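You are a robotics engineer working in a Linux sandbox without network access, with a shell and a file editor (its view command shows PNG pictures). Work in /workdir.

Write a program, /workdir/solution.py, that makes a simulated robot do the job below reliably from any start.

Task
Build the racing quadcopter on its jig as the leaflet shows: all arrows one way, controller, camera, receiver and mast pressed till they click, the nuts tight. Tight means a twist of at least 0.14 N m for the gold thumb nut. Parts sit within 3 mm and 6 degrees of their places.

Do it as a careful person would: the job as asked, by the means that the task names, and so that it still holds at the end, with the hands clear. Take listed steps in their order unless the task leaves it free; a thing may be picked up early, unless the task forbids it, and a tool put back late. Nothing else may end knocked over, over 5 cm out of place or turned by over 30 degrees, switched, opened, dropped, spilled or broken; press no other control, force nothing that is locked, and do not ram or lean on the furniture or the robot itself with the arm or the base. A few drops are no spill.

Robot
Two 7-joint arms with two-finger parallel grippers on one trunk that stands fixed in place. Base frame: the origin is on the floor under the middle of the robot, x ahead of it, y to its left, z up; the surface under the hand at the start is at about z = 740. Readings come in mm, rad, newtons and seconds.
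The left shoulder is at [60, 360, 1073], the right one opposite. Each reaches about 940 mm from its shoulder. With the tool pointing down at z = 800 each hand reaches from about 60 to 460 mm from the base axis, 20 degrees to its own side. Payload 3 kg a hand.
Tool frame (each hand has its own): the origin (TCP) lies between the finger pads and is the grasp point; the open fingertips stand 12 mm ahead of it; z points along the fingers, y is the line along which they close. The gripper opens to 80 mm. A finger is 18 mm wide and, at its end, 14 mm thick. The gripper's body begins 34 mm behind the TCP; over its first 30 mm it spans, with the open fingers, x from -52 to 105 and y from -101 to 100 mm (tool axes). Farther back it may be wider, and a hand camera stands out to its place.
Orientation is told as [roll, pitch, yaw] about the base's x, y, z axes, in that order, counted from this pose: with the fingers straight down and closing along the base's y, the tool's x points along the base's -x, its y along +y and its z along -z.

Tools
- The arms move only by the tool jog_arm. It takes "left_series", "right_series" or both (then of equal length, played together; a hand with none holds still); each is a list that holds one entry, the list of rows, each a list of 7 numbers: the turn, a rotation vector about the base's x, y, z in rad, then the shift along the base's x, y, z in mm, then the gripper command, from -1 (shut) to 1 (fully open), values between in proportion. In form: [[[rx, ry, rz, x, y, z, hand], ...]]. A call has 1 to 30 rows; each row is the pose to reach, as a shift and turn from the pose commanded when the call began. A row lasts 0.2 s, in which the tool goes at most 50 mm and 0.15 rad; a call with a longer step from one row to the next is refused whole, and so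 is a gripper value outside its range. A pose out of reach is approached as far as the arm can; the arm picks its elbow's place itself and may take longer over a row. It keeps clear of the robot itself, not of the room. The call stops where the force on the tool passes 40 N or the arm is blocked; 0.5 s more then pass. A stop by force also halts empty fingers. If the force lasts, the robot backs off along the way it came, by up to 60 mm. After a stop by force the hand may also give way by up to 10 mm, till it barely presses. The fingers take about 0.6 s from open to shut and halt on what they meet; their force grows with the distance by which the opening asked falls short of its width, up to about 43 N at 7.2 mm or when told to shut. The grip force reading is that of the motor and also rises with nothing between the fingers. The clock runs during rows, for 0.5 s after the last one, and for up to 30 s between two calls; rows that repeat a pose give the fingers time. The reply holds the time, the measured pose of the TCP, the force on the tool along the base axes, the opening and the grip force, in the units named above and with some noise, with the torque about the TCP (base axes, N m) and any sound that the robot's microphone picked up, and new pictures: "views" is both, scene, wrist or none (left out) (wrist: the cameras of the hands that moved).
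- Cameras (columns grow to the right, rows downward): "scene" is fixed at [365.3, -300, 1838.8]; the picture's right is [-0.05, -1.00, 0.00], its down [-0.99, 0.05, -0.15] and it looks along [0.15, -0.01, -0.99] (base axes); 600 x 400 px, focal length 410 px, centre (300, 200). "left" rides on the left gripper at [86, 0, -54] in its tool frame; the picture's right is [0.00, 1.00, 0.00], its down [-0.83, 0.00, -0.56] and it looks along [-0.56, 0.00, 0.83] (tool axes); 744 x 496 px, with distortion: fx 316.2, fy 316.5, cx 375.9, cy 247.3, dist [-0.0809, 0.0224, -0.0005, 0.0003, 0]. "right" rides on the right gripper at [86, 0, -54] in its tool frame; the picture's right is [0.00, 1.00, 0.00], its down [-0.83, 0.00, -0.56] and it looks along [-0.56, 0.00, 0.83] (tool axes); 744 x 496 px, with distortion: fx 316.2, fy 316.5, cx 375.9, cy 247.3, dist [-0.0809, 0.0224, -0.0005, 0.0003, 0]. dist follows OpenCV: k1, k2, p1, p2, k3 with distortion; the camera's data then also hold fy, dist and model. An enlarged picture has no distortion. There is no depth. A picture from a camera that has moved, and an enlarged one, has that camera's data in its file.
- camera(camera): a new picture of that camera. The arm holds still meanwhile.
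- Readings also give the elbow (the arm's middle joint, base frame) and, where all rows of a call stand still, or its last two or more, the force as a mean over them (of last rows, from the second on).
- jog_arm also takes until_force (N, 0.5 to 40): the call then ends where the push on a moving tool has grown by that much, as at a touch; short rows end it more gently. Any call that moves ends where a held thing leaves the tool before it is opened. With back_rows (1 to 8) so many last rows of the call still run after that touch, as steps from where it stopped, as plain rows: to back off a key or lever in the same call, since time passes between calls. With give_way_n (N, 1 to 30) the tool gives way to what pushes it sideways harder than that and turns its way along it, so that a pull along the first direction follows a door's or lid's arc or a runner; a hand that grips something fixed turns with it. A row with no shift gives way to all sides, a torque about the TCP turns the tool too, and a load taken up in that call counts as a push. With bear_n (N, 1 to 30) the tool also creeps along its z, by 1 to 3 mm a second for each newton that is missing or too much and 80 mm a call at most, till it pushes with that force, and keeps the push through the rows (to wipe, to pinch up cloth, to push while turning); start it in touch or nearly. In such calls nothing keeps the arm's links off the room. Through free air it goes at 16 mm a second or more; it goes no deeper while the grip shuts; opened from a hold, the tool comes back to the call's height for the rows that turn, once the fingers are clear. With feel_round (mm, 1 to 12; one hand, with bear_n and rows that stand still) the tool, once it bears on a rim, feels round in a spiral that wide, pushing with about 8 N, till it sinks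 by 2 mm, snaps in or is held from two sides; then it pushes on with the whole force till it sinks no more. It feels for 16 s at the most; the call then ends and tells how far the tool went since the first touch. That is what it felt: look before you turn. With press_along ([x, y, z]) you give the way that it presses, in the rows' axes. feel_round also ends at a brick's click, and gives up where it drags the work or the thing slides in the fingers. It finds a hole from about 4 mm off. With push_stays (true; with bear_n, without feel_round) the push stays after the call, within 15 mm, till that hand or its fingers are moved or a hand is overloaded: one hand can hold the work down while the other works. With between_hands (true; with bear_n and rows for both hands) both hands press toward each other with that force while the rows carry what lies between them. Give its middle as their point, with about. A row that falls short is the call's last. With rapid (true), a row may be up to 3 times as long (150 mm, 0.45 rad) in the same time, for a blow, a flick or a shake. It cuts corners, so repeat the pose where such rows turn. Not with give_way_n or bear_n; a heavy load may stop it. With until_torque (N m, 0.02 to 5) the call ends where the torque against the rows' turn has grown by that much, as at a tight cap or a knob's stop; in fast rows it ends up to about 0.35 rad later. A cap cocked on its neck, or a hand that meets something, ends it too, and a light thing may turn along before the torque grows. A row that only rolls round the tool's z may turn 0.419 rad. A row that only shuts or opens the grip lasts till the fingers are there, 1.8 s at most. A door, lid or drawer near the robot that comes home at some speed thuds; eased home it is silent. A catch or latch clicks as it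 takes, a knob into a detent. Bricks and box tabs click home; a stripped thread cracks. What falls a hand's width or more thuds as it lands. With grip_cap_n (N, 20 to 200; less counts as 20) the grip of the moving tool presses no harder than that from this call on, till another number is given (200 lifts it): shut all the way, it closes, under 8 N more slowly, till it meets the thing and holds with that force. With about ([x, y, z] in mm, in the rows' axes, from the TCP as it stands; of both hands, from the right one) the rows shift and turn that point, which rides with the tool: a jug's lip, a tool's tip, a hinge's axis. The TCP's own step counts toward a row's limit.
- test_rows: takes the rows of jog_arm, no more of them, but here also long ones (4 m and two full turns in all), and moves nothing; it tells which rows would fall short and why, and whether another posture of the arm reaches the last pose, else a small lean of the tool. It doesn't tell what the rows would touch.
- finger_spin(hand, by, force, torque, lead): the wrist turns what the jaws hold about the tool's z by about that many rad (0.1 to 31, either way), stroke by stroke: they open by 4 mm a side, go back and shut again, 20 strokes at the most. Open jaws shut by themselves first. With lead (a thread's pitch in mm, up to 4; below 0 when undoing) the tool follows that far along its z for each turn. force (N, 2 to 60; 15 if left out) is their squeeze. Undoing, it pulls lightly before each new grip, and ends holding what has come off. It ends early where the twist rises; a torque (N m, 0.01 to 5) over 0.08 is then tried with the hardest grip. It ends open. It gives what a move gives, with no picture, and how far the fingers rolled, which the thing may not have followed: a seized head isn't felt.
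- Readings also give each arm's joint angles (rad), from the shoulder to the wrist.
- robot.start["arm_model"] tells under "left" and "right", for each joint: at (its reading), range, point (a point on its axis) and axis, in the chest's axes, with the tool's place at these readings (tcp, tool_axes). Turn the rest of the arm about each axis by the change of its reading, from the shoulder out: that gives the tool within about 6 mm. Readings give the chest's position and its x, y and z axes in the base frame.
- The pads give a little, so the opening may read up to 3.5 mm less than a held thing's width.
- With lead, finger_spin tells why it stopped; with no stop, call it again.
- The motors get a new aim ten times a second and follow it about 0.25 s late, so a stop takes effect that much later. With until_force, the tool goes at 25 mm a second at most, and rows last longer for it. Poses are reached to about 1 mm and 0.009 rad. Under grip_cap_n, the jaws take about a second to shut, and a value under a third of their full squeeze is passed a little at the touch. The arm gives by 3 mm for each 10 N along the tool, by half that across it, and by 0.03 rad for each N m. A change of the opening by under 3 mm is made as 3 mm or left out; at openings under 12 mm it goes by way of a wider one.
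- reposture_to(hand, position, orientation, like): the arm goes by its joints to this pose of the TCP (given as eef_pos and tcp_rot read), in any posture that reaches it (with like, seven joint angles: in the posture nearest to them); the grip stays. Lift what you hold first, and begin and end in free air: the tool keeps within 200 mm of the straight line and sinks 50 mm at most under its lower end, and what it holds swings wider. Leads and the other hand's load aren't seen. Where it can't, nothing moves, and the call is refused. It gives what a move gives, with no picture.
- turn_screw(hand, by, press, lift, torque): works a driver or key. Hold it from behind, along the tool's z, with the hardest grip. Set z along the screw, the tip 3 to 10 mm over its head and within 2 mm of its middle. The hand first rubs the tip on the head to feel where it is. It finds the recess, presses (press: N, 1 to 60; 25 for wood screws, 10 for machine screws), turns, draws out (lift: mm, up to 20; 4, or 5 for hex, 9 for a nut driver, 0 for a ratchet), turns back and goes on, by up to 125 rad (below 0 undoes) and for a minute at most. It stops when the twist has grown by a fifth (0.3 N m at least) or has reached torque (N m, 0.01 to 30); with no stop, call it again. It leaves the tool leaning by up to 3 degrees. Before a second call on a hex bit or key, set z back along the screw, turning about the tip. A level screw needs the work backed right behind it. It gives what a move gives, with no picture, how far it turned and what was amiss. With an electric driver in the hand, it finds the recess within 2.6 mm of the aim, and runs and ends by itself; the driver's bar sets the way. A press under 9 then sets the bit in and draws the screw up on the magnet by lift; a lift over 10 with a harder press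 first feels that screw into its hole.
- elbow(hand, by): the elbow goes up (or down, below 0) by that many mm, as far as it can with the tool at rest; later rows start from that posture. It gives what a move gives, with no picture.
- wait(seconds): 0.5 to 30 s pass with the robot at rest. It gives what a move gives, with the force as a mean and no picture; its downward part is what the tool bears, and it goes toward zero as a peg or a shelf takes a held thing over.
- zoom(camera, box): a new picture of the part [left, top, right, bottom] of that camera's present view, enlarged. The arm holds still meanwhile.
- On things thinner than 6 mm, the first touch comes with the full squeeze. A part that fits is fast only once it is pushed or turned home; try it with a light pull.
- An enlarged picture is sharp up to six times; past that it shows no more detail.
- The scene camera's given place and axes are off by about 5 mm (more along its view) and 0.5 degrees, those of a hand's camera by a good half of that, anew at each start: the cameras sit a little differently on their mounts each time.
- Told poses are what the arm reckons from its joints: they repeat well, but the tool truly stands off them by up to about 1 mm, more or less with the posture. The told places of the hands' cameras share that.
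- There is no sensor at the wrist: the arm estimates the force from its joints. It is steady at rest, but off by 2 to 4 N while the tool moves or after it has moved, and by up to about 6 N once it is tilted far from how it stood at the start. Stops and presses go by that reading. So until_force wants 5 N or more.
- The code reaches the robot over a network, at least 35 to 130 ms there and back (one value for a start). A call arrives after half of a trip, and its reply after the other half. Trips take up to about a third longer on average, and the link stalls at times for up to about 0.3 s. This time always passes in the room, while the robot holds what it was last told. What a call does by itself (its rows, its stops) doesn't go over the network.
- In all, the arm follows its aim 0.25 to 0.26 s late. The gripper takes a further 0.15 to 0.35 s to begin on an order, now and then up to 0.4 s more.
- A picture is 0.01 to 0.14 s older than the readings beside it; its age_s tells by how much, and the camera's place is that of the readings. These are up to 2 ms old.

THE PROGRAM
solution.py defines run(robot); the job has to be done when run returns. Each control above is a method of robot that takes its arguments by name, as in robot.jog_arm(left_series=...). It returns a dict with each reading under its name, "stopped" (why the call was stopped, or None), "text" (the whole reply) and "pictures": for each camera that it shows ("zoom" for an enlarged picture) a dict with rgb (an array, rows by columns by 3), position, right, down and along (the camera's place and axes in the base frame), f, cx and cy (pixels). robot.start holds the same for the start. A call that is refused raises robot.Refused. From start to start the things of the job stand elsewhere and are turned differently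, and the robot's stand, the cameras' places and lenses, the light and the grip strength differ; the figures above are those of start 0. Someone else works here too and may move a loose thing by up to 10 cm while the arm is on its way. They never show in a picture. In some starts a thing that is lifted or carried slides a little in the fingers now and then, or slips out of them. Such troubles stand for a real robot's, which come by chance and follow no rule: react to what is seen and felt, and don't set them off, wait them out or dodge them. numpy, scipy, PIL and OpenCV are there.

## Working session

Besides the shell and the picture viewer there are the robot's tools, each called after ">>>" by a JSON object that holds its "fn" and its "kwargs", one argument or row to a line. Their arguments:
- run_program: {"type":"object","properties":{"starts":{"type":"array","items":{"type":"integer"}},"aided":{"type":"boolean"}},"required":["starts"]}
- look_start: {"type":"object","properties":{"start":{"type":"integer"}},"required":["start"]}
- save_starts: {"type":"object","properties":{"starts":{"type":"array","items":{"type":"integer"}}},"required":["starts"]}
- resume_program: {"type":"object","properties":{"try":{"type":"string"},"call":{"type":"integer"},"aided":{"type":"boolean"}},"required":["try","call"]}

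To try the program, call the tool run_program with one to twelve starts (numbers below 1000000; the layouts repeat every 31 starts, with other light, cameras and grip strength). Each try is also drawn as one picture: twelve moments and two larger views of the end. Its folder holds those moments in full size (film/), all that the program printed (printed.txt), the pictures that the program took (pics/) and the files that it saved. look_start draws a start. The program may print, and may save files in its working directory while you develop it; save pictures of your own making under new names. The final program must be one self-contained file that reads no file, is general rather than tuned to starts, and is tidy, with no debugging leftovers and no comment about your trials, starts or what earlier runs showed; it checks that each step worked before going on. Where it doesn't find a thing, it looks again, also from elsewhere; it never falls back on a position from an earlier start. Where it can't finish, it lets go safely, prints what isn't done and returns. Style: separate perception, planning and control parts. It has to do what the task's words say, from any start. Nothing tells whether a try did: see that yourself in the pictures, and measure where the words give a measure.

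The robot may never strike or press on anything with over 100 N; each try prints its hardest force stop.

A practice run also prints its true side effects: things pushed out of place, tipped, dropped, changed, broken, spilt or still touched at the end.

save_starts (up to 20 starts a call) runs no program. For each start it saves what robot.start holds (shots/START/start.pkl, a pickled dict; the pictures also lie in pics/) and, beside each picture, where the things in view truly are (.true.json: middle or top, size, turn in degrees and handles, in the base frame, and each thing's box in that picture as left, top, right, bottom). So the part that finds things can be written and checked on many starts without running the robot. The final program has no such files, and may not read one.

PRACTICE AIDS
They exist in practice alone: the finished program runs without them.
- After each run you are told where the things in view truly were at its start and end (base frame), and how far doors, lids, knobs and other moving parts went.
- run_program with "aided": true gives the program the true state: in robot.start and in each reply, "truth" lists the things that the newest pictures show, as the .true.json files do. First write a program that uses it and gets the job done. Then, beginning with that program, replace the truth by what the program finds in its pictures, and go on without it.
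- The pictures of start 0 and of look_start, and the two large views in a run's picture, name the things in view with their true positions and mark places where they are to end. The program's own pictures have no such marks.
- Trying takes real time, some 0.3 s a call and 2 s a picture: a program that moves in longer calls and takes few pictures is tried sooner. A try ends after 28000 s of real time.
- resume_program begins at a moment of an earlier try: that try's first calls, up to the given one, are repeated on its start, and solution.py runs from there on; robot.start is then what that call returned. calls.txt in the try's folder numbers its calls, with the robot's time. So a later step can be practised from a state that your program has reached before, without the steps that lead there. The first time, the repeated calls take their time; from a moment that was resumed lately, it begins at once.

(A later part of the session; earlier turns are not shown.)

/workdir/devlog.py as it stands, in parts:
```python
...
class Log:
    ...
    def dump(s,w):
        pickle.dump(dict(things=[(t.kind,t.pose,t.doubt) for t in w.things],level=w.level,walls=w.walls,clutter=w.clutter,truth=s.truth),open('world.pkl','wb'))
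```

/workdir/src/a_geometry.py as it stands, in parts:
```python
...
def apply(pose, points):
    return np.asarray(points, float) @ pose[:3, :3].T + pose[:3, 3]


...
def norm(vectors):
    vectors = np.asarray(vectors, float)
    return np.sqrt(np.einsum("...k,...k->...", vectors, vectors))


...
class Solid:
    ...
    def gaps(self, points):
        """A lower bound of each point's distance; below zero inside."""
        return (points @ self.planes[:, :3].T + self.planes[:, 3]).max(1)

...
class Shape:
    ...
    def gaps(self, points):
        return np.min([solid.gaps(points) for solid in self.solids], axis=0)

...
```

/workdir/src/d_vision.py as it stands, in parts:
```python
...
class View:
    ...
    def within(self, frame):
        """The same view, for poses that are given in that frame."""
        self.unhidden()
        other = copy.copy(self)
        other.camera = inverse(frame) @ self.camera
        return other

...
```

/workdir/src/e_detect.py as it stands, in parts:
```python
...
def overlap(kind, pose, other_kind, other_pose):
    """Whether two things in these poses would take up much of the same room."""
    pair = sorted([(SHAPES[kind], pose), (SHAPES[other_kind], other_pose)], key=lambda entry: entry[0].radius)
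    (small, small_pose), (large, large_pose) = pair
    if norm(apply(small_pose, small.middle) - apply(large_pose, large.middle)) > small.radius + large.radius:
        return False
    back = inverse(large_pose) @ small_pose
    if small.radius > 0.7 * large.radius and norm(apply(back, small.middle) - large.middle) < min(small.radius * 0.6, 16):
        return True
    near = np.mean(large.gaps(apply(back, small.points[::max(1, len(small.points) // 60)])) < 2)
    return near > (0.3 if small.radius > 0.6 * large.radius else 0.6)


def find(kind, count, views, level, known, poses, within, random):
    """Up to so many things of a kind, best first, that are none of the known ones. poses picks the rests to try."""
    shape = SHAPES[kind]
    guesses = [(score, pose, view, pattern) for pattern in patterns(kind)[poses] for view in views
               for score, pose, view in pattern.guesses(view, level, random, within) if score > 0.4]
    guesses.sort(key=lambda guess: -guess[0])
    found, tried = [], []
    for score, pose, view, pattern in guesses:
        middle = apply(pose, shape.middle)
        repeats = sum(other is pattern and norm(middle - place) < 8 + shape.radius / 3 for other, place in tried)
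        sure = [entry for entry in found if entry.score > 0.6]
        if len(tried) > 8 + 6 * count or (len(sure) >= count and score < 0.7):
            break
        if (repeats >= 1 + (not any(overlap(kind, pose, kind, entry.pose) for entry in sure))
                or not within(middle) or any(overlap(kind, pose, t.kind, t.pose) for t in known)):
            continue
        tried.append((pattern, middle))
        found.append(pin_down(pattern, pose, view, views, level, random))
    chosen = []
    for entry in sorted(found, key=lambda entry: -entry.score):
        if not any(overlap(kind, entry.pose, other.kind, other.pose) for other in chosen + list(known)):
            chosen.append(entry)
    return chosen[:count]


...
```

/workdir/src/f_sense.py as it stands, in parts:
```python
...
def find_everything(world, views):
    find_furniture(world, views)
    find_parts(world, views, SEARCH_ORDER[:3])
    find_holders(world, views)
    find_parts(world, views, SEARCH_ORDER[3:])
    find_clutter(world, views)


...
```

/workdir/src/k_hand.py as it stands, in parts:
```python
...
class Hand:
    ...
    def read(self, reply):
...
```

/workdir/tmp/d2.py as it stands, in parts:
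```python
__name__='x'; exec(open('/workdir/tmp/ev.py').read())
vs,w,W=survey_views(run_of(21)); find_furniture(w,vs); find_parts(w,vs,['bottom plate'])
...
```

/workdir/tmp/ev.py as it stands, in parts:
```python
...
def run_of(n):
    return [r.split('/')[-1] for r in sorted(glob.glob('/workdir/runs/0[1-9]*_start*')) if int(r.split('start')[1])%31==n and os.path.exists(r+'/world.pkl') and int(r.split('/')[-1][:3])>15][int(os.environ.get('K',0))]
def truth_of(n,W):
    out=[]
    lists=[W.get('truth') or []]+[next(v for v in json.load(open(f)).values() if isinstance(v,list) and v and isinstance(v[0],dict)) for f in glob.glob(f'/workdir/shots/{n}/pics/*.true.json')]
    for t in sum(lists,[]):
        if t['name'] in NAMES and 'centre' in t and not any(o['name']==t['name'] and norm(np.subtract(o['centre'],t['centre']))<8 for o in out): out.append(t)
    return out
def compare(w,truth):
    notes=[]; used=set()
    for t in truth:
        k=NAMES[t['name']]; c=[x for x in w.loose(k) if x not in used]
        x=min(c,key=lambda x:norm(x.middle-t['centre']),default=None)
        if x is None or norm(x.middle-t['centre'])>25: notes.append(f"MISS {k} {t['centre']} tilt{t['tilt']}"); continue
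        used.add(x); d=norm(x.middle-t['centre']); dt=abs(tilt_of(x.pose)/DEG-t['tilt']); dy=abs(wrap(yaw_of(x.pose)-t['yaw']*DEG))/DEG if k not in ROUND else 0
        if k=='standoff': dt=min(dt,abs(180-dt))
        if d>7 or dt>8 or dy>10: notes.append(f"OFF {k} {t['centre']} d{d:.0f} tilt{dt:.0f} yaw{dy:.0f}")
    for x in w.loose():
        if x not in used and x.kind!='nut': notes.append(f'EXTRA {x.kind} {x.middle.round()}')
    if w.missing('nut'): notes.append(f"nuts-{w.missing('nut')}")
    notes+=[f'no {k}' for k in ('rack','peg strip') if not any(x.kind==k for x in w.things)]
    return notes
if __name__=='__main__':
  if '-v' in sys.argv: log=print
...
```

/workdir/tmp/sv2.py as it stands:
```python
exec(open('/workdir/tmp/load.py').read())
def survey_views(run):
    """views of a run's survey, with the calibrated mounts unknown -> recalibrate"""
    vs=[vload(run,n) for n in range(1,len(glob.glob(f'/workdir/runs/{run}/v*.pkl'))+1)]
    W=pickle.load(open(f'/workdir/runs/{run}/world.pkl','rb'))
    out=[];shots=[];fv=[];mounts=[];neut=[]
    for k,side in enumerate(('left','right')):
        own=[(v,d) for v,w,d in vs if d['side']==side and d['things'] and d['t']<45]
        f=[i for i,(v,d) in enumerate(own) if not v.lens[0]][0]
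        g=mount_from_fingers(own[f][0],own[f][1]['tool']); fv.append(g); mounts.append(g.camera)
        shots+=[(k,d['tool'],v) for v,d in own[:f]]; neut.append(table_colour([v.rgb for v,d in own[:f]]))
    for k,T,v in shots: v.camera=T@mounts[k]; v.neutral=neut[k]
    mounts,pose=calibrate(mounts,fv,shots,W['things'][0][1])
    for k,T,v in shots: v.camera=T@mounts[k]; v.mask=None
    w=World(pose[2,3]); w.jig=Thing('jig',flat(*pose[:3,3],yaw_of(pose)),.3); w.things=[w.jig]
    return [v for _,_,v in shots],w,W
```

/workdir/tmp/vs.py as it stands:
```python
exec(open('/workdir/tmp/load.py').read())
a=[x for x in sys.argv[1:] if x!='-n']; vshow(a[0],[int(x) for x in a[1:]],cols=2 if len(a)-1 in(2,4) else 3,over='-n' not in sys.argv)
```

View /workdir/tmp/o.png

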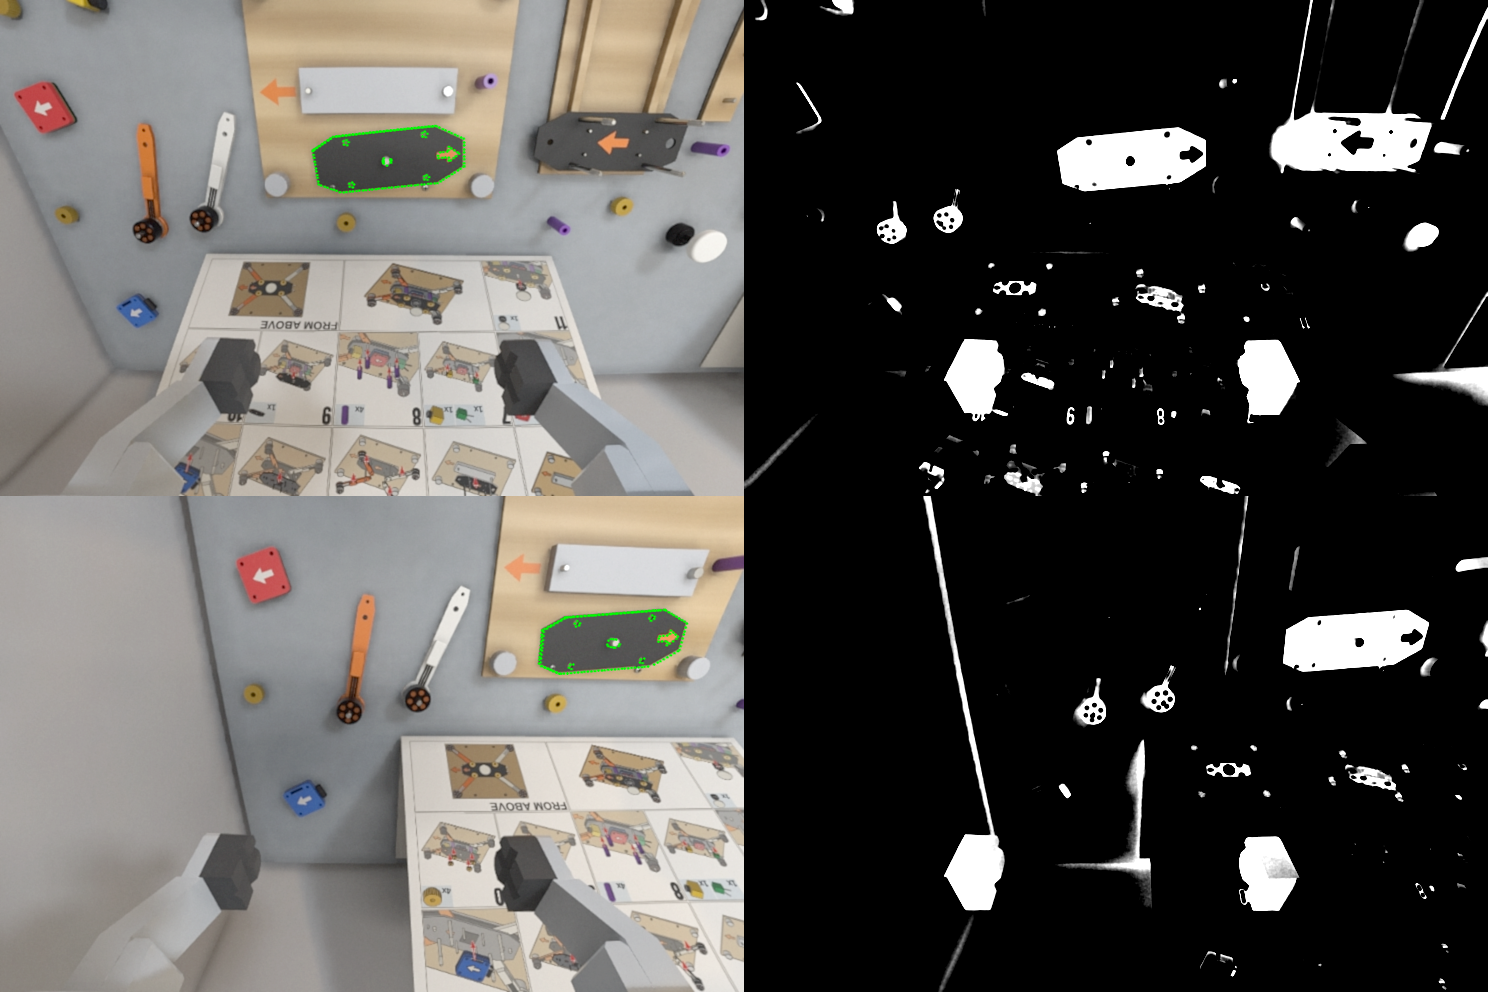

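```bash
cd /workdir; export OMP_NUM_THREADS=1; python3 - <<'EOF'
p='src/e_detect.py'; s=open(p).read()
s=s.replace("""    near = np.mean(large.gaps(apply(back, small.points[::max(1, len(small.points) // 60)])) < 2)
""","""    gaps = large.gaps(apply(back, small.points[::max(1, len(small.points) // 60)]))
    near = np.mean(gaps < (2 if kind in KIT and other_kind in KIT else -1.5))
""")
s=s.replace("or not within(middle) or any(overlap(kind, pose, t.kind, t.pose) for t in known)):","or not within(middle) or any(overlap(kind, pose, t.kind, t.pose) for t in known if t.kind in KIT)):")
s=s.replace("if small.radius > 0.7 * large.radius and norm(","if other_kind in KIT and small.radius > 0.7 * large.radius and norm(")
open(p,'w').write(s)
EOF
sleep 100; cat tmp/m0.txt | cut -c1-250; pkill -f ev.py;  (python3 tmp/ev.py 5 $(seq 10 30) > tmp/m0.txt 2>&1 &) ; sed -i "s/^    if w.missing('nut')/    if w.missing('nut')/" tmp/ev.py; python3 - <<'EOF'
import pickle,numpy as np
exec(open('/workdir/tmp/ev.py').read().replace("__name__=='__main__'","0"))
vs,w,W=survey_views(run_of(21)); find_everything(w,vs); print(compare(w,truth_of(21,W)))
pickle.dump(dict(things=[(t.kind,t.pose,t.doubt) for t in w.things],level=w.level,walls=w.walls,clutter=w.clutter),open('/workdir/worlds/21.pkl','wb'))
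EOF
(timeout 3000 python3 tmp/mock.py 21 8 11 3 9 22 23 25 27 29 0 1 2 4 5 > tmp/m1.txt 2>&1 &)
```

```text
10 11s ['OFF standoff [726.0, 248.0, 749.0] d4 tilt12 yaw0'] []
11 11s ['MISS power board [934.0, -501.0, 744.0] tilt0'] [('power board', 0.5), ('power board', 0.5)]
12 11s [] []
13 12s [] []
14 10s [] []
15 12s [] []
16 13s [] []
17 11s [] []
18 11s [] []
19 12s ['OFF camera [852.0, -437.0, 749.0] d1 tilt0 yaw17'] []
['OFF camera [564.0, -486.0, 749.0] d2 tilt8 yaw1']
```

>>> {"fn": "run_program", "kwargs": {
  "starts": [33,38,44,51,59,61],
  "aided": true
}}

```text
start 33: the program ran to its end; ended at 166 s after 91 calls; force stops 0; side effects: none; picture: runs/018_start33/film.png
truly, at the start (base frame, mm): bottom plate middle [745.0, 18.0, 781.0], turned -90.0 degrees; orange motor arm middle [426.0, -169.0, 757.0], turned -72.0 degrees; orange motor arm middle [496.0, -457.0, 757.0], turned 94.0 degrees; white motor arm middle [555.0, -448.0, 757.0], turned -91.0 degrees; white motor arm middle [745.0, -483.0, 757.0], turned -87.0 degrees; grey deck plate middle [516.0, 82.0, 759.0], turned -180.0 degrees; blue power board middle [916.0, -490.0, 744.0], turned -67.0 degrees; purple standoff middle [747.0, 143.0, 755.0], turned 77.0 degrees; purple standoff middle [351.0, -177.0, 755.0], turned 100.0 degrees; purple standoff middle [489.0, -33.0, 755.0], turned -43.0 degrees; purple standoff middle [676.0, -82.0, 755.0], turned 86.0 degrees; top plate middle [650.0, 18.0, 761.0], turned -90.0 degrees; red flight controller middle [637.0, -459.0, 745.0], turned 106.0 degrees; yellow nose camera middle [673.0, -564.0, 749.0], turned 10.0 degrees; green tail receiver middle [351.0, -344.0, 748.0], turned 111.0 degrees; white compass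 mast middle [848.0, 129.0, 762.0], turned -22.0 degrees
truly, at the end (base frame, mm): bottom plate middle [394.0, -15.0, 766.0], turned -60.0 degrees; orange motor arm middle [426.0, -169.0, 757.0], turned -72.0 degrees; orange motor arm middle [496.0, -457.0, 757.0], turned 94.0 degrees; white motor arm middle [555.0, -448.0, 757.0], turned -91.0 degrees; white motor arm middle [745.0, -483.0, 757.0], turned -87.0 degrees; grey deck plate middle [516.0, 82.0, 759.0], turned -180.0 degrees; blue power board middle [916.0, -490.0, 744.0], turned -67.0 degrees; purple standoff middle [747.0, 143.0, 755.0], turned 77.0 degrees; purple standoff middle [351.0, -177.0, 755.0], turned 100.0 degrees; purple standoff middle [489.0, -33.0, 755.0], turned -43.0 degrees; purple standoff middle [676.0, -82.0, 755.0], turned 86.0 degrees; top plate middle [650.0, 18.0, 761.0], turned -90.0 degrees; red flight controller middle [637.0, -459.0, 745.0], turned 106.0 degrees; yellow nose camera middle [673.0, -564.0, 749.0], turned 10.0 degrees; green tail receiver middle [351.0, -344.0, 748.0], turned 111.0 degrees; white compass mast middle [446.0, 175.0, 762.0], turned -52.0 degrees
Stopped: there is no place to set the nut down. Not fitted: bottom plate, orange arm, orange arm, white arm, white arm, deck plate, power board, controller, receiver, camera, standoff, standoff, standoff, standoff, top plate, nut, nut, nut, nut, mast.

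start 38: the program ran to its end; ended at 388 s after 265 calls; force stops 0; side effects: none; picture: runs/018_start38/film.png
truly, at the start (base frame, mm): bottom plate middle [733.0, 102.0, 781.0], turned -104.0 degrees; orange motor arm middle [645.0, -350.0, 757.0], turned -90.0 degrees; orange motor arm middle [541.0, -450.0, 757.0], turned 139.0 degrees; white motor arm middle [447.0, -228.0, 757.0], turned 93.0 degrees; white motor arm middle [695.0, -317.0, 757.0], turned 87.0 degrees; grey deck plate middle [454.0, 218.0, 751.0], turned -64.0 degrees; blue power board middle [901.0, -459.0, 744.0], turned 127.0 degrees; purple standoff middle [451.0, 73.0, 755.0], turned -19.0 degrees; purple standoff middle [504.0, -8.0, 755.0], turned 147.0 degrees; purple standoff middle [606.0, -63.0, 761.0], turned 104.0 degrees; purple standoff middle [512.0, -101.0, 755.0], turned 46.0 degrees; top plate middle [617.0, 82.0, 761.0], turned 105.0 degrees; red flight controller middle [781.0, -305.0, 745.0], turned -119.0 degrees; yellow nose camera middle [712.0, -474.0, 749.0], turned -162.0 degrees; green tail receiver middle [386.0, -277.0, 748.0], turned -92.0 degrees; white compass mast middle [863.0, 200.0, 762.0], turned -96.0 degrees
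truly, at the end (base frame, mm): bottom plate middle [598.0, -122.0, 778.0], turned -90.0 degrees; orange motor arm middle [645.0, -350.0, 757.0], turned -90.0 degrees; orange motor arm middle [541.0, -450.0, 757.0], turned 139.0 degrees; white motor arm middle [447.0, -228.0, 757.0], turned 93.0 degrees; white motor arm middle [390.0, -6.0, 757.0], turned -174.0 degrees; grey deck plate middle [454.0, 218.0, 751.0], turned -64.0 degrees; blue power board middle [877.0, -456.0, 744.0], turned 118.0 degrees; purple standoff middle [451.0, 73.0, 755.0], turned -19.0 degrees; purple standoff middle [504.0, -8.0, 755.0], turned 147.0 degrees; purple standoff middle [465.0, -60.0, 755.0], turned 105.0 degrees; purple standoff middle [512.0, -101.0, 755.0], turned 46.0 degrees; top plate middle [617.0, 82.0, 761.0], turned 105.0 degrees; red flight controller middle [781.0, -305.0, 745.0], turned -119.0 degrees; yellow nose camera middle [712.0, -474.0, 749.0], turned -162.0 degrees; green tail receiver middle [386.0, -277.0, 748.0], turned -92.0 degrees; white compass mast middle [863.0, 200.0, 762.0], turned -96.0 degrees
192 dropped bottom plate [ 650. -120.  814.]
215 missed bottom plate 0.0
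230 missed bottom plate 0.0
245 missed bottom plate 0.0
260 missed bottom plate 0.0
275 missed bottom plate 0.0
290 missed bottom plate 0.0
305 missed bottom plate 0.0
320 missed bottom plate 0.0
336 missed bottom plate 0.0
351 missed bottom plate 0.0
365 missed bottom plate 0.0
380 missed bottom plate 0.0
Stopped: the bottom plate does not go onto its place. Not fitted: bottom plate, orange arm, orange arm, white arm, white arm, deck plate, power board, controller, receiver, camera, standoff, standoff, standoff, standoff, top plate, nut, nut, nut, nut, mast.

start 44: the program ran to its end; ended at 368 s after 197 calls; force stops 0; side effects: none; picture: runs/018_start44/film.png
truly, at the start (base frame, mm): bottom plate middle [740.0, 91.0, 781.0], turned -90.0 degrees; orange motor arm middle [512.0, -391.0, 757.0], turned 138.0 degrees; orange motor arm middle [507.0, -154.0, 757.0], turned 107.0 degrees; white motor arm middle [772.0, -130.0, 757.0], turned -84.0 degrees; white motor arm middle [645.0, -408.0, 757.0], turned 83.0 degrees; grey deck plate middle [607.0, 254.0, 760.0], turned -9.0 degrees; blue power board middle [772.0, -383.0, 744.0], turned -87.0 degrees; purple standoff middle [433.0, 31.0, 755.0], turned -71.0 degrees; purple standoff middle [418.0, -51.0, 755.0], turned -30.0 degrees; purple standoff middle [370.0, 237.0, 755.0], turned 97.0 degrees; purple standoff middle [869.0, 150.0, 755.0], turned 13.0 degrees; top plate middle [645.0, 91.0, 761.0], turned -90.0 degrees; red flight controller middle [915.0, -362.0, 745.0], turned 124.0 degrees; yellow nose camera middle [749.0, -480.0, 749.0], turned 177.0 degrees; green tail receiver middle [365.0, -430.0, 748.0], turned 147.0 degrees; white compass mast middle [812.0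, 269.0, 762.0], turned -40.0 degrees
truly, at the end (base frame, mm): bottom plate middle [650.0, -122.0, 784.0], turned -90.0 degrees; orange motor arm middle [512.0, -391.0, 757.0], turned 138.0 degrees; orange motor arm middle [507.0, -154.0, 757.0], turned 107.0 degrees; white motor arm middle [772.0, -130.0, 757.0], turned -84.0 degrees; white motor arm middle [639.0, -379.0, 757.0], turned 139.0 degrees; grey deck plate middle [607.0, 254.0, 760.0], turned -9.0 degrees; blue power board middle [772.0, -383.0, 744.0], turned -87.0 degrees; purple standoff middle [433.0, 31.0, 755.0], turned -71.0 degrees; purple standoff middle [418.0, -51.0, 755.0], turned -30.0 degrees; purple standoff middle [370.0, 237.0, 755.0], turned 97.0 degrees; purple standoff middle [869.0, 150.0, 755.0], turned 13.0 degrees; top plate middle [645.0, 91.0, 761.0], turned -90.0 degrees; red flight controller middle [845.0, -353.0, 745.0], turned 104.0 degrees; yellow nose camera middle [749.0, -480.0, 749.0], turned 177.0 degrees; green tail receiver middle [365.0, -430.0, 748.0], turned 147.0 degrees; white compass mast middle [812.0, 269.0, 762.0], turned -40.0 degrees
199 travel right stopped in row 11 (right hand): the arm was blocked; the commanded pose is now the measured one [ 763. -360.  881.] [ 848. -367.  834.]
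295 travel right no route [ 398. -163.  801.] [ 399. -162.  762.]
308 travel right no route [ 398. -163.  801.] [ 403. -170.  762.]
328 travel right stopped in row 27 (right hand): the arm was blocked (forearm on something outside); the commanded pose is now the measured one [ 435. -129.  988.] [ 399. -162.  762.]

start 51: the program ran to its end; ended at 346 s after 212 calls; force stops 0; side effects: none; picture: runs/018_start51/film.png
truly, at the start (base frame, mm): bottom plate middle [860.0, -11.0, 766.0], turned 93.0 degrees; orange motor arm middle [454.0, -269.0, 757.0], turned 98.0 degrees; orange motor arm middle [358.0, -442.0, 757.0], turned 119.0 degrees; white motor arm middle [520.0, -542.0, 757.0], turned -78.0 degrees; white motor arm middle [764.0, -545.0, 757.0], turned 82.0 degrees; grey deck plate middle [514.0, -18.0, 763.0], turned 92.0 degrees; blue power board middle [816.0, -665.0, 744.0], turned 86.0 degrees; purple standoff middle [700.0, 36.0, 755.0], turned 55.0 degrees; purple standoff middle [685.0, -243.0, 761.0], turned -87.0 degrees; purple standoff middle [789.0, 101.0, 755.0], turned 107.0 degrees; top plate middle [680.0, -114.0, 761.0], turned -47.0 degrees; red flight controller middle [582.0, -671.0, 745.0], turned 80.0 degrees; yellow nose camera middle [701.0, -571.0, 749.0], turned 149.0 degrees; green tail receiver middle [446.0, -404.0, 748.0], turned -46.0 degrees; white compass mast middle [750.0, 23.0, 762.0], turned -99.0 degrees; gold thumb nut middle [875.0, -670.0, 746.0], turned 71.0 degrees
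truly, at the end (base frame, mm): bottom plate middle [650.0, -322.0, 784.0], turned -90.0 degrees; orange motor arm middle [454.0, -269.0, 757.0], turned 98.0 degrees; orange motor arm middle [358.0, -442.0, 757.0], turned 119.0 degrees; white motor arm middle [479.0, -545.0, 757.0], turned 129.0 degrees; white motor arm middle [764.0, -545.0, 757.0], turned 82.0 degrees; grey deck plate middle [514.0, -18.0, 763.0], turned 92.0 degrees; blue power board middle [617.0, -595.0, 744.0], turned 98.0 degrees; purple standoff middle [700.0, 36.0, 755.0], turned 55.0 degrees; purple standoff middle [347.0, -22.0, 755.0], turned 136.0 degrees; purple standoff middle [458.0, -145.0, 755.0], turned -86.0 degrees; purple standoff middle [789.0, 101.0, 755.0], turned 107.0 degrees; top plate middle [680.0, -114.0, 761.0], turned -47.0 degrees; red flight controller middle [582.0, -671.0, 745.0], turned 80.0 degrees; yellow nose camera middle [701.0, -571.0, 749.0], turned 149.0 degrees; green tail receiver middle [446.0, -404.0, 748.0], turned -46.0 degrees; white compass mast middle [750.0, 23.0, 762.0], turned -99.0 degrees

start 59: the program ran to its end; ended at 439 s after 235 calls; force stops 0; side effects: none; picture: runs/018_start59/film.png
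truly, at the start (base frame, mm): bottom plate middle [745.0, 118.0, 781.0], turned -90.0 degrees; orange motor arm middle [645.0, -350.0, 757.0], turned -90.0 degrees; orange motor arm middle [474.0, -167.0, 757.0], turned -32.0 degrees; white motor arm middle [589.0, -374.0, 757.0], turned -94.0 degrees; white motor arm middle [733.0, -345.0, 757.0], turned -90.0 degrees; grey deck plate middle [504.0, 239.0, 761.0], turned -144.0 degrees; blue power board middle [845.0, -473.0, 744.0], turned 167.0 degrees; purple standoff middle [469.0, -97.0, 755.0], turned 5.0 degrees; purple standoff middle [404.0, 57.0, 755.0], turned -35.0 degrees; purple standoff middle [716.0, -103.0, 761.0], turned -101.0 degrees; purple standoff middle [778.0, -82.0, 755.0], turned -100.0 degrees; top plate middle [650.0, 118.0, 761.0], turned -90.0 degrees; red flight controller middle [396.0, -275.0, 745.0], turned -24.0 degrees; yellow nose camera middle [392.0, -476.0, 749.0], turned -161.0 degrees; green tail receiver middle [486.0, -398.0, 748.0], turned -145.0 degrees; white compass mast middle [847.0, 221.0, 762.0], turned -177.0 degrees
truly, at the end (base frame, mm): bottom plate middle [650.0, -122.0, 784.0], turned -90.0 degrees; orange motor arm middle [645.0, -350.0, 757.0], turned -90.0 degrees; orange motor arm middle [449.0, -185.0, 757.0], turned -178.0 degrees; white motor arm middle [589.0, -374.0, 757.0], turned -94.0 degrees; white motor arm middle [733.0, -345.0, 757.0], turned -90.0 degrees; grey deck plate middle [504.0, 239.0, 761.0], turned -144.0 degrees; blue power board middle [845.0, -473.0, 744.0], turned 167.0 degrees; purple standoff middle [469.0, -97.0, 755.0], turned 5.0 degrees; purple standoff middle [404.0, 57.0, 755.0], turned -35.0 degrees; purple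 standoff middle [474.0, -36.0, 755.0], turned -102.0 degrees; purple standoff middle [778.0, -82.0, 755.0], turned -100.0 degrees; top plate middle [650.0, 118.0, 761.0], turned -90.0 degrees; red flight controller middle [396.0, -275.0, 745.0], turned -24.0 degrees; yellow nose camera middle [392.0, -476.0, 749.0], turned -161.0 degrees; green tail receiver middle [486.0, -398.0, 748.0], turned -145.0 degrees; white compass mast middle [847.0, 221.0, 762.0], turned -177.0 degrees
108 travel right stopped in row 3 (right hand): the arm was blocked; the commanded pose is now the measured one [ 796. -335.  908.] [ 859. -372.  861.]
175 dropped orange arm [ 411. -150.  798.]
200 not there orange arm [ 454. -170.  757.]
276 travel right stopped in row 4 (right hand): the arm was blocked (forearm on something outside); the commanded pose is now the measured one [ 757. -385.  894.] [ 778. -398.  898.]
294 travel left no route [745. 159. 852.] [745.  81. 812.]
313 dropped bottom plate [745. 160. 835.]
411 travel right no route [ 650. -121.  779.] [ 380. -380.  990.]
428 travel right stopped in row 24 (right hand): the arm was blocked (forearm on something outside); the commanded pose is now the measured one [ 482. -302.  987.] [ 380. -380.  990.]
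431 travel right no route [ 483. -302. 1005.] [ 380. -380.  990.]

start 61: the program ran to its end; ended at 482 s after 309 calls; force stops 0; side effects: none; picture: runs/018_start61/film.png
truly, at the start (base frame, mm): bottom plate middle [671.0, 251.0, 775.0], turned -1.0 degrees; orange motor arm middle [652.0, -341.0, 757.0], turned -86.0 degrees; orange motor arm middle [444.0, -275.0, 757.0], turned 95.0 degrees; white motor arm middle [544.0, -322.0, 757.0], turned -65.0 degrees; white motor arm middle [722.0, -330.0, 757.0], turned -85.0 degrees; grey deck plate middle [451.0, -80.0, 751.0], turned 127.0 degrees; blue power board middle [655.0, -460.0, 744.0], turned 20.0 degrees; purple standoff middle [822.0, 154.0, 755.0], turned 109.0 degrees; purple standoff middle [908.0, 144.0, 755.0], turned -2.0 degrees; purple standoff middle [596.0, -24.0, 761.0], turned 144.0 degrees; purple standoff middle [459.0, 36.0, 755.0], turned -176.0 degrees; top plate middle [614.0, 111.0, 758.0], turned -172.0 degrees; red flight controller middle [556.0, -440.0, 745.0], turned 64.0 degrees; yellow nose camera middle [366.0, -354.0, 749.0], turned 48.0 degrees; green tail receiver middle [449.0, -469.0, 748.0], turned -28.0 degrees; white compass mast middle [799.0, 210.0, 762.0], turned 63.0 degrees
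truly, at the end (base frame, mm): bottom plate middle [671.0, 251.0, 775.0], turned -1.0 degrees; orange motor arm middle [652.0, -341.0, 757.0], turned -86.0 degrees; orange motor arm middle [444.0, -275.0, 757.0], turned 95.0 degrees; white motor arm middle [560.0, -335.0, 757.0], turned 153.0 degrees; white motor arm middle [722.0, -330.0, 757.0], turned -85.0 degrees; grey deck plate middle [451.0, -80.0, 751.0], turned 127.0 degrees; blue power board middle [655.0, -460.0, 744.0], turned 20.0 degrees; purple standoff middle [822.0, 154.0, 755.0], turned 109.0 degrees; purple standoff middle [474.0, 95.0, 755.0], turned -31.0 degrees; purple standoff middle [394.0, 44.0, 755.0], turned 145.0 degrees; purple standoff middle [459.0, 36.0, 755.0], turned -176.0 degrees; top plate middle [614.0, 111.0, 758.0], turned -172.0 degrees; red flight controller middle [556.0, -440.0, 745.0], turned 64.0 degrees; yellow nose camera middle [366.0, -354.0, 749.0], turned 48.0 degrees; green tail receiver middle [449.0, -469.0, 748.0], turned -28.0 degrees; white compass mast middle [799.0, 210.0, 762.0], turned 63.0 degrees
107 travel right stopped in row 6 (right hand): the arm was blocked; the commanded pose is now the measured one [ 787. -356.  889.] [ 845. -355.  842.]
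258 missed bottom plate 0.0
275 missed bottom plate 0.0
292 missed bottom plate 0.0
309 missed bottom plate 0.0
325 missed bottom plate 0.0
342 missed bottom plate 0.0
358 missed bottom plate 0.0
374 missed bottom plate 0.0
391 missed bottom plate 0.0
408 missed bottom plate 0.0
425 missed bottom plate 0.0
442 missed bottom plate 0.0
458 missed bottom plate 0.0
475 missed bottom plate 0.0
Stopped: the bottom plate does not go onto its place. Not fitted: bottom plate, orange arm, orange arm, white arm, white arm, deck plate, power board, controller, receiver, camera, standoff, standoff, standoff, standoff, top plate, nut, nut, nut, nut, mast.
```

```bash
cd /workdir; cat > tmp/lg.sh <<'EOF'
#!/bin/sh
# tmp/lg.sh RUN [from] [to]: condensed log
awk -v a=${2:-0} -v b=${3:-99999} '/^ *view/{v=$2; next} {t=$1+0; if(t>=a&&t<=b){ if(v!=""){printf "(v%s) ",v; v=""}; print}}' /workdir/runs/$1/log.txt | grep -v " found \|  colours" | sed 's/  */ /g; s/\[ /[/g' | cut -c1-${W:-170}
EOF
chmod +x tmp/lg.sh; tmp/lg.sh 018_start33 30; echo; tmp/lg.sh 018_start38 30 235; cat tmp/m0.txt | tail -12; cat tmp/m1.txt | cut -c1-200
```

```text
 34.2 missing Counter() [('jig', array([651., -220., 752.])), ('leaflet', array([911., 490., 873.])), ('leaflet', array([913., -220., 873.])), ('rack', array([650., 15., 
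 34.2 tidy nut [865. 34. 746.]
 34.2 blocked nut [865. 34. 746.] ['bottom plate', 'mast']
(v11) 63.7 close bottom plate 0.86 0.32 0.3
 63.7 inspect bottom plate 0.86 [-0.07 0.56 1.37 0.46 2.6 0.19]
 63.7 close top plate 0.88 0.29 0.1
 67.1 take bottom plate left relay [0. 0. 2.] 0.0 [745.22 20.38 764.37] 0 -90 685
 72.0 gripped 57.5 58
(v12) 74.3 held bottom plate 0.85 [-0.37 -0.04 0.84 -0.09 0.05 0.26] 0.85 [-0.39 -0.04 0.91 -0.08 0.04 0.26]
(v13) 79.7 held bottom plate 0.85 [-0.06 0.01 0.08 -0.04 0.01 0. ] 0.85 [-0.06 0.01 0.08 -0.04 0.01 0. ]
 79.7 set down bottom plate [394.3 -12.75 739.78] 0 -60
 84.9 tidy nut [865. 34. 746.]
 84.9 blocked nut [865. 34. 746.] ['mast']
(v14) 93.2 close mast 0.84 0.83 0.2
 93.2 inspect mast 0.75 [0.52 -0.27 0.22 -0. 0.02 0.32]
 96.1 take mast left relay [0. 0. 38.] 0.68 [848.8 128.17 786.27] -26 -52 680
 101.3 gripped 36.7 38
(v15) 103.2 held mast 0.85 [0.16 0.07 0.12 -0.02 0.11 0.09] 0.85 [0.14 0.07 0.14 -0.03 0.11 0.06]
(v16) 108.4 held mast 0.83 [-0.15 -0.03 0. 0.08 -0.05 0. ] 0.83 [-0.15 -0.03 0. 0.25 -0.06 0.33]
 108.4 set down mast [445.55 175.09 739.78] -26 -82
 114.4 tidy nut [865. 34. 746.]
(v17) 126.4 close nut 0.84 0.72 6.2
 126.4 inspect nut 0.84 [0.99 -0.67 0.62 -4.48 -4.27 -0.31]
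 143.5 take nut left relay [0 0 7] 1.55 [863.56 34.77 756.78] 40 166 701
 151.3 gripped 18.9 20.2
(v18) 153.3 held nut 0.51 [-0.56 0.08 -0.41 0.04 -1.5 0.02] 0.64 [-0.49 0.41 -1.69 -1.82 -7.4 -0.52]

 35.4 missing Counter() [('jig', array([650., -120., 752.])), ('leaflet', array([913., -120., 873.])), ('leaflet', array([912., 589., 873.])), ('rack', array([640., 122.,
 35.4 tidy standoff [605. -63. 761.]
(v11) 58.9 close standoff 0.92 0.9 0.2
 58.9 inspect standoff 0.9 [1.24 0.49 -0.64 -0.86 0.05 0.62]
 60.9 take standoff right relay [0 0 24] 0.0 [606.71 -62.2 776.35] 0 6 542
 65.6 gripped 10.9 12
(v12) 67.6 held standoff 0.96 [0.92 0.12 -0.44 -0.13 0.14 0. ] 0.96 [1.09 0.11 -0.63 -0.12 -0.06 0.01]
(v13) 69.8 held standoff 0.97 [-0.04 -0.01 -0.03 0.01 -0.14 0. ] 0.97 [-0.02 -0.01 -0.05 0.01 -0.17 0.02]
 69.8 set down standoff [464.82 -59.79 739.28] 0 6
 75.2 tidy power board [901. -460. 744.]
 75.2 blocked power board [901. -460. 744.] []
(v14) 89.6 close white arm 0.86 0.79 0.2
 89.6 inspect white arm 0.79 [0.17 0.34 -0.03 0.01 0. 0. ]
 89.6 close controller 0.88 0.72 0.2
 92.1 take white arm right direct [96 0 17] 3.05 [699.15 -264.79 765.42] 40 57 674
 96.8 gripped 26.9 27.8
(v15) 98.8 held white arm 0.89 [0.38 -0.5 -0.8 0.44 0.19 0.02] 0.88 [0.47 -0.49 -0.93 0.45 -0.07 0.03]
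(v16) 104.8 held white arm 0.85 [-0.09 -0.03 0.03 0. -0.16 0.02] 0.85 [-0.09 -0.03 0.03 -0. -0.17 0.01]
 104.8 stroke power board [901. -460. 744.] [-82. -5. 0.] 26 675
(v17) 118.9 held white arm 0.9 [0.12 -0.03 -0.08 0.01 -0.04 -0.05] 0.9 [0.14 -0.03 -0.1 -0.01 -0.1 -0.07]
 118.9 set down white arm [434.82 -0.04 739.28] 40 156
 124.9 find again power board [871. -459. 744.]
(v18) 133.0 stock gone [] missing ['power board']
(v19) 144.2 close bottom plate 0.87 0.32 0.3
 144.2 inspect bottom plate 0.87 [0.64 -0.11 -0.13 -0.22 -0.27 0.14]
 147.5 take bottom plate left relay [9. 0. 2.] 0.37 [731.72 95.29 765.05] 0 77 642
 152.7 gripped 57.3 58
(v20) 154.7 held bottom plate 0.9 [-0.06 -0.07 0.09 -0.08 -0.1 0.36] 0.9 [-0.07 -0.08 0.1 -0.08 -0.1 0.37]
(v21) 159.8 held bottom plate 0.87 [0. -0.01 -0.01 0.08 0.01 -0. ] 0.87 [0. -0.01 -0.01 0.08 0.01 -0. ]
 159.8 set down bottom plate [387.25 -100.38 739.28] 0 -13
(v22) 176.2 close bottom plate 0.88 0.85 0.2
 176.2 inspect bottom plate 0.85 [0.14 2. 0.1 0. -0. -0.13]
 176.2 close white arm 0.85 0.84 0.1
 178.2 take bottom plate right direct [0. 0. 2.] 0.34 [387.39 -98.37 751.58] 0 -14 350
 184.5 gripped 57.3 58
(v23) 186.5 held bottom plate 0.86 [0.01 -0.01 -0.52 -0.16 0.09 0.02] 0.85 [0.03 -0.01 -0.62 -0.17 0.13 0.02]
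 192.0 dropped bottom plate [650. -120. 814.]
 192.0 find again bottom plate [650. -120. 739.]
(v25) 199.8 stock gone [] missing ['bottom plate']
(v26) 206.1 close bottom plate 0.9 0.21 12.4
 206.1 inspect bottom plate 0.9 [0.05 0.5 0.49 -0.09 -0.27 -0.12]
 208.8 take bottom plate right direct [0. 0. 2.] 0.8 [601.08 -118.13 767.99] 0 90 482
 215.0 gripped 0.0 58
 215.0 missed bottom plate 0.0
(v27) 217.2 stock gone [] missing []
(v28) 220.7 close bottom plate 0.9 0.22 12.3
 220.7 inspect bottom plate 0.9 [-0.04 -0.25 -0.2 0.01 0.06 0.02]
 223.6 take bottom plate right direct [0. 0. 2.] 0.82 [601.06 -118.38 767.95] 0 90 482
 229.6 gripped 0.0 58
 229.6 missed bottom plate 0.0
(v29) 231.8 stock gone [] missing []
19 30s ['OFF camera [852.0, -437.0, 749.0] d1 tilt0 yaw17'] []
20 39s ['OFF controller [582.0, -671.0, 745.0] d1 tilt0 yaw180', 'EXTRA standoff [347. -23. 755.]'] []
21 27s ['OFF camera [564.0, -486.0, 749.0] d2 tilt8 yaw1'] []
22 37s [] []
23 32s ['OFF camera [918.0, -471.0, 749.0] d1 tilt11 yaw1'] []
24 50s [] []
25 22s [] []
26 27s [] []
27 19s [] []
28 21s [] []
29 17s ['OFF camera [543.0, -276.0, 749.0] d2 tilt9 yaw1'] []
30 16s [] []
== 21
   standof:r> topplat:r> whitear:r40 HOE(power board,82,21,686) whitear:r>15 powerbo:r>-15 receive:r>-15 camera:r>49 standof:r>-15 standof:l> nut:r>-15 nut:l> mast:l> sim 799 cpu 46
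== 8
   topplat:r> standof:r> powerbo:r>28!693 standof:l>-34!709 bottomp:r> control:r> camera:r>40 camera:r>-26 standof:l>28 nut:r>-15 mast:l>-15 sim 764 cpu 92
== 11
   FAILED the power board cannot be reached 0
   standof:r> control:r>-26!709 sim 48 cpu 31
== 3
   topplat:r> standof:r> orangea:r49 HOE(nut,104,26,673) bottomp:l> orangea:r> whitear:r> receive:r~ camera:r>49 standof:l>-15 nut:l>-15 mast:l> sim 803 cpu 128
== 9
   FAILED the camera cannot be reached 0
   topplat:r> sim 24 cpu 25
== 22
   ! travel right no route [873. -11. 818.] [ 432. -125.  796.]
   ! travel right no route [873. -11. 818.] [ 433. -127.  796.]
   standof:r> mast:r>49!705 orangea:r28 HOE(receiver,58,21,709) receive:r~28 powerbo:r~49!693 camera:r> camera:r>-26 standof:l>!689 standof:l>-15 sim 751 cpu 155
== 23
   FAILED the camera cannot be reached 0
   nut:r>49!695 standof:l>40!704 sim 54 cpu 12
== 25
   ! travel right no route [ 865. -481.  797.] [347. -46. 775.]
   standof:r> standof:r> bottomp:l>!690 whitear:r>-26 deckpla:l> receive:r~49 camera:r> camera:r>-26 mast:l> sim 739 cpu 65
== 27
   deckpla:r> orangea:r> powerbo:r>40 camera:r>49 camera:r>-26 standof:l> standof:l>-15 standof:r>-26 topplat:r> nut:r>28 nut:r>-26!697 nut:l> mast:l>-34 sim 819 cpu 44
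== 29
```

```bash
cd /workdir; awk '/ 186.5 /,/ 199.8 /' runs/018_start38/calls_log.txt | cut -c1-260 | head -30; awk '/ 208.8 take/,/ 217.2 /' runs/018_start38/calls_log.txt | cut -c1-220; OMP_NUM_THREADS=1 python3 tmp/vs.py 018_start38 23 24 25 26 27 28
```

```text
   -> 186.5 r [387.4 -98.3 785.8] F[ 0.9  0.3 -1.8] w57.3 q[0.2  1.11]  ['stops so far: 1'] {'stops so far': 1}
   view 23
 186.5   held bottom plate 0.86 [ 0.01 -0.01 -0.52 -0.16  0.09  0.02] 0.85 [ 0.03 -0.01 -0.62 -0.17  0.13  0.02]
   jog right n=25 last=[  0.    -0.     1.81 262.42 -21.77   2.18  -1.  ] {}
   -> 192.0 r [ 649.9 -120.   814.3] F[0.6 1.  0.3] w4.8 q[ 0.45 -0.91] stopped in row 23 (right hand): the held thing left the tool; the commanded pose is now the measured one ['stops so far: 1'] {'stops so far': 1, 'stopped in row 23 (right hand)': 'the held
 192.0 dropped bottom plate [ 650. -120.  814.]
 192.0 find again bottom plate [ 650. -120.  739.]
   -> 193.0 r [ 649.9 -119.7  814.3] F[0.4 0.3 1. ] w0.0 q[ 0.3 -1. ]  ['right hand out of reach, approached as far as the arm can: row 1', 'stops so far: 1'] {'right hand out of reach, approached as far as the arm can': 'row 1', 'stops so far': 1}
   jog right n=13 last=[ -0.17   0.16  -1.53 -22.87   1.15  84.42   1.  ] {}
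   -> 196.2 r [ 627.  -118.7  899.2] F[1.  0.  0.2] w80.0 q[0.09 0.33]  ['stops so far: 1'] {'stops so far': 1}
   jog right n=1 last=[0. 0. 0. 0. 0. 0. 1.] {}
   -> 197.0 r [ 627.  -118.8  898.9] F[1.  0.1 0.1] w80.0 q[0.09 0.33]  ['stops so far: 1'] {'right_mean force': [0.99, 0.09, 0.09], 'stops so far': 1}
   view 24
   jog right n=7 last=[  0.     0.     0.7    4.45 -14.79  -0.18   1.  ] {}
   -> 199.1 r [ 631.5 -133.2  898.8] F[ 0.5  2.3 -0.9] w80.0 q[ 0.15 -0.24]  ['stops so far: 1'] {'stops so far': 1}
   jog right n=1 last=[0. 0. 0. 0. 0. 0. 1.] {}
   -> 199.8 r [ 631.5 -133.2  898.8] F[ 0.5  2.3 -0.9] w80.0 q[ 0.15 -0.24]  ['stops so far: 1'] {'right_mean force': [0.5, 2.36, -0.97], 'stops so far': 1}
 208.8 take bottom plate right direct [0. 0. 2.] 0.8 [ 601.08 -118.13  767.99] 0 90 482
   jog right n=1 last=[0.   0.   0.   0.   0.   0.   0.77] {'grip_cap_n': 60.0}
   -> 209.8 r [ 601.7 -118.8  777.5] F[-0.2  0.6  0.2] w71.0 q[ 0.11 -0.65]  ['stops so far: 1'] {'right_mean force': [-0.05, 0.74, 0.56], 'stops so far': 1}
   jog right n=2 last=[ 0.    0.    0.   -0.62  0.67 -6.51  0.77] {'until_force': 9}
   -> 210.9 r [ 601.2 -117.7  770.9] F[ 0.2 -0.3  1.5] w71.0 q[ 0.1  -0.64]  ['stops so far: 1'] {'stops so far': 1}
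   jog right n=7 last=[ 0.    0.    0.   -0.12 -0.43 -6.91  0.77] {'until_force': 5}
   -> 212.3 r [ 601.4 -118.   769.4] F[-0.6  0.6  1.4] w71.0 q[ 0.1  -0.64] stopped in row 4 (right hand): the force on the tool changed by as much as was asked; the commanded pose now lies on the row's line, as far alon
   jog right n=1 last=[0.   0.   0.   0.   0.   1.1  0.77] {}
   -> 213.5 r [ 600.9 -117.2  770.3] F[-0.7  1.2 -0.3] w71.0 q[ 0.11 -0.65]  ['stops so far: 1'] {'stops so far': 1}
   jog right n=1 last=[ 0.  0.  0.  0.  0.  0. -1.] {'grip_cap_n': 60.0}
   -> 215.0 r [ 601.5 -117.9  770.4] F[-0.7  0.7  1. ] w0.0 q[ 0.11 -0.65]  ['stops so far: 1'] {'right_mean force': [-0.6, 0.68, 0.9], 'stops so far': 1}
 215.0 gripped 0.0 58
 215.0 missed bottom plate 0.0
   jog right n=1 last=[0.   0.   0.   0.   0.   0.   0.77] {'grip_cap_n': 60.0}
   -> 216.4 r [ 601.5 -118.   770.4] F[-0.7  0.8  1.1] w70.7 q[ 0.11 -0.65]  ['stops so far: 1'] {'right_mean force': [-0.7, 0.7, 1.05], 'stops so far': 1}
   jog right n=1 last=[0.   0.   0.   0.   0.   7.59 0.77] {}
   -> 217.2 r [ 600.8 -117.5  777.8] F[-0.3  0.8 -3. ] w70.7 q[ 0.12 -0.66]  ['stops so far: 1'] {'stops so far': 1}
```

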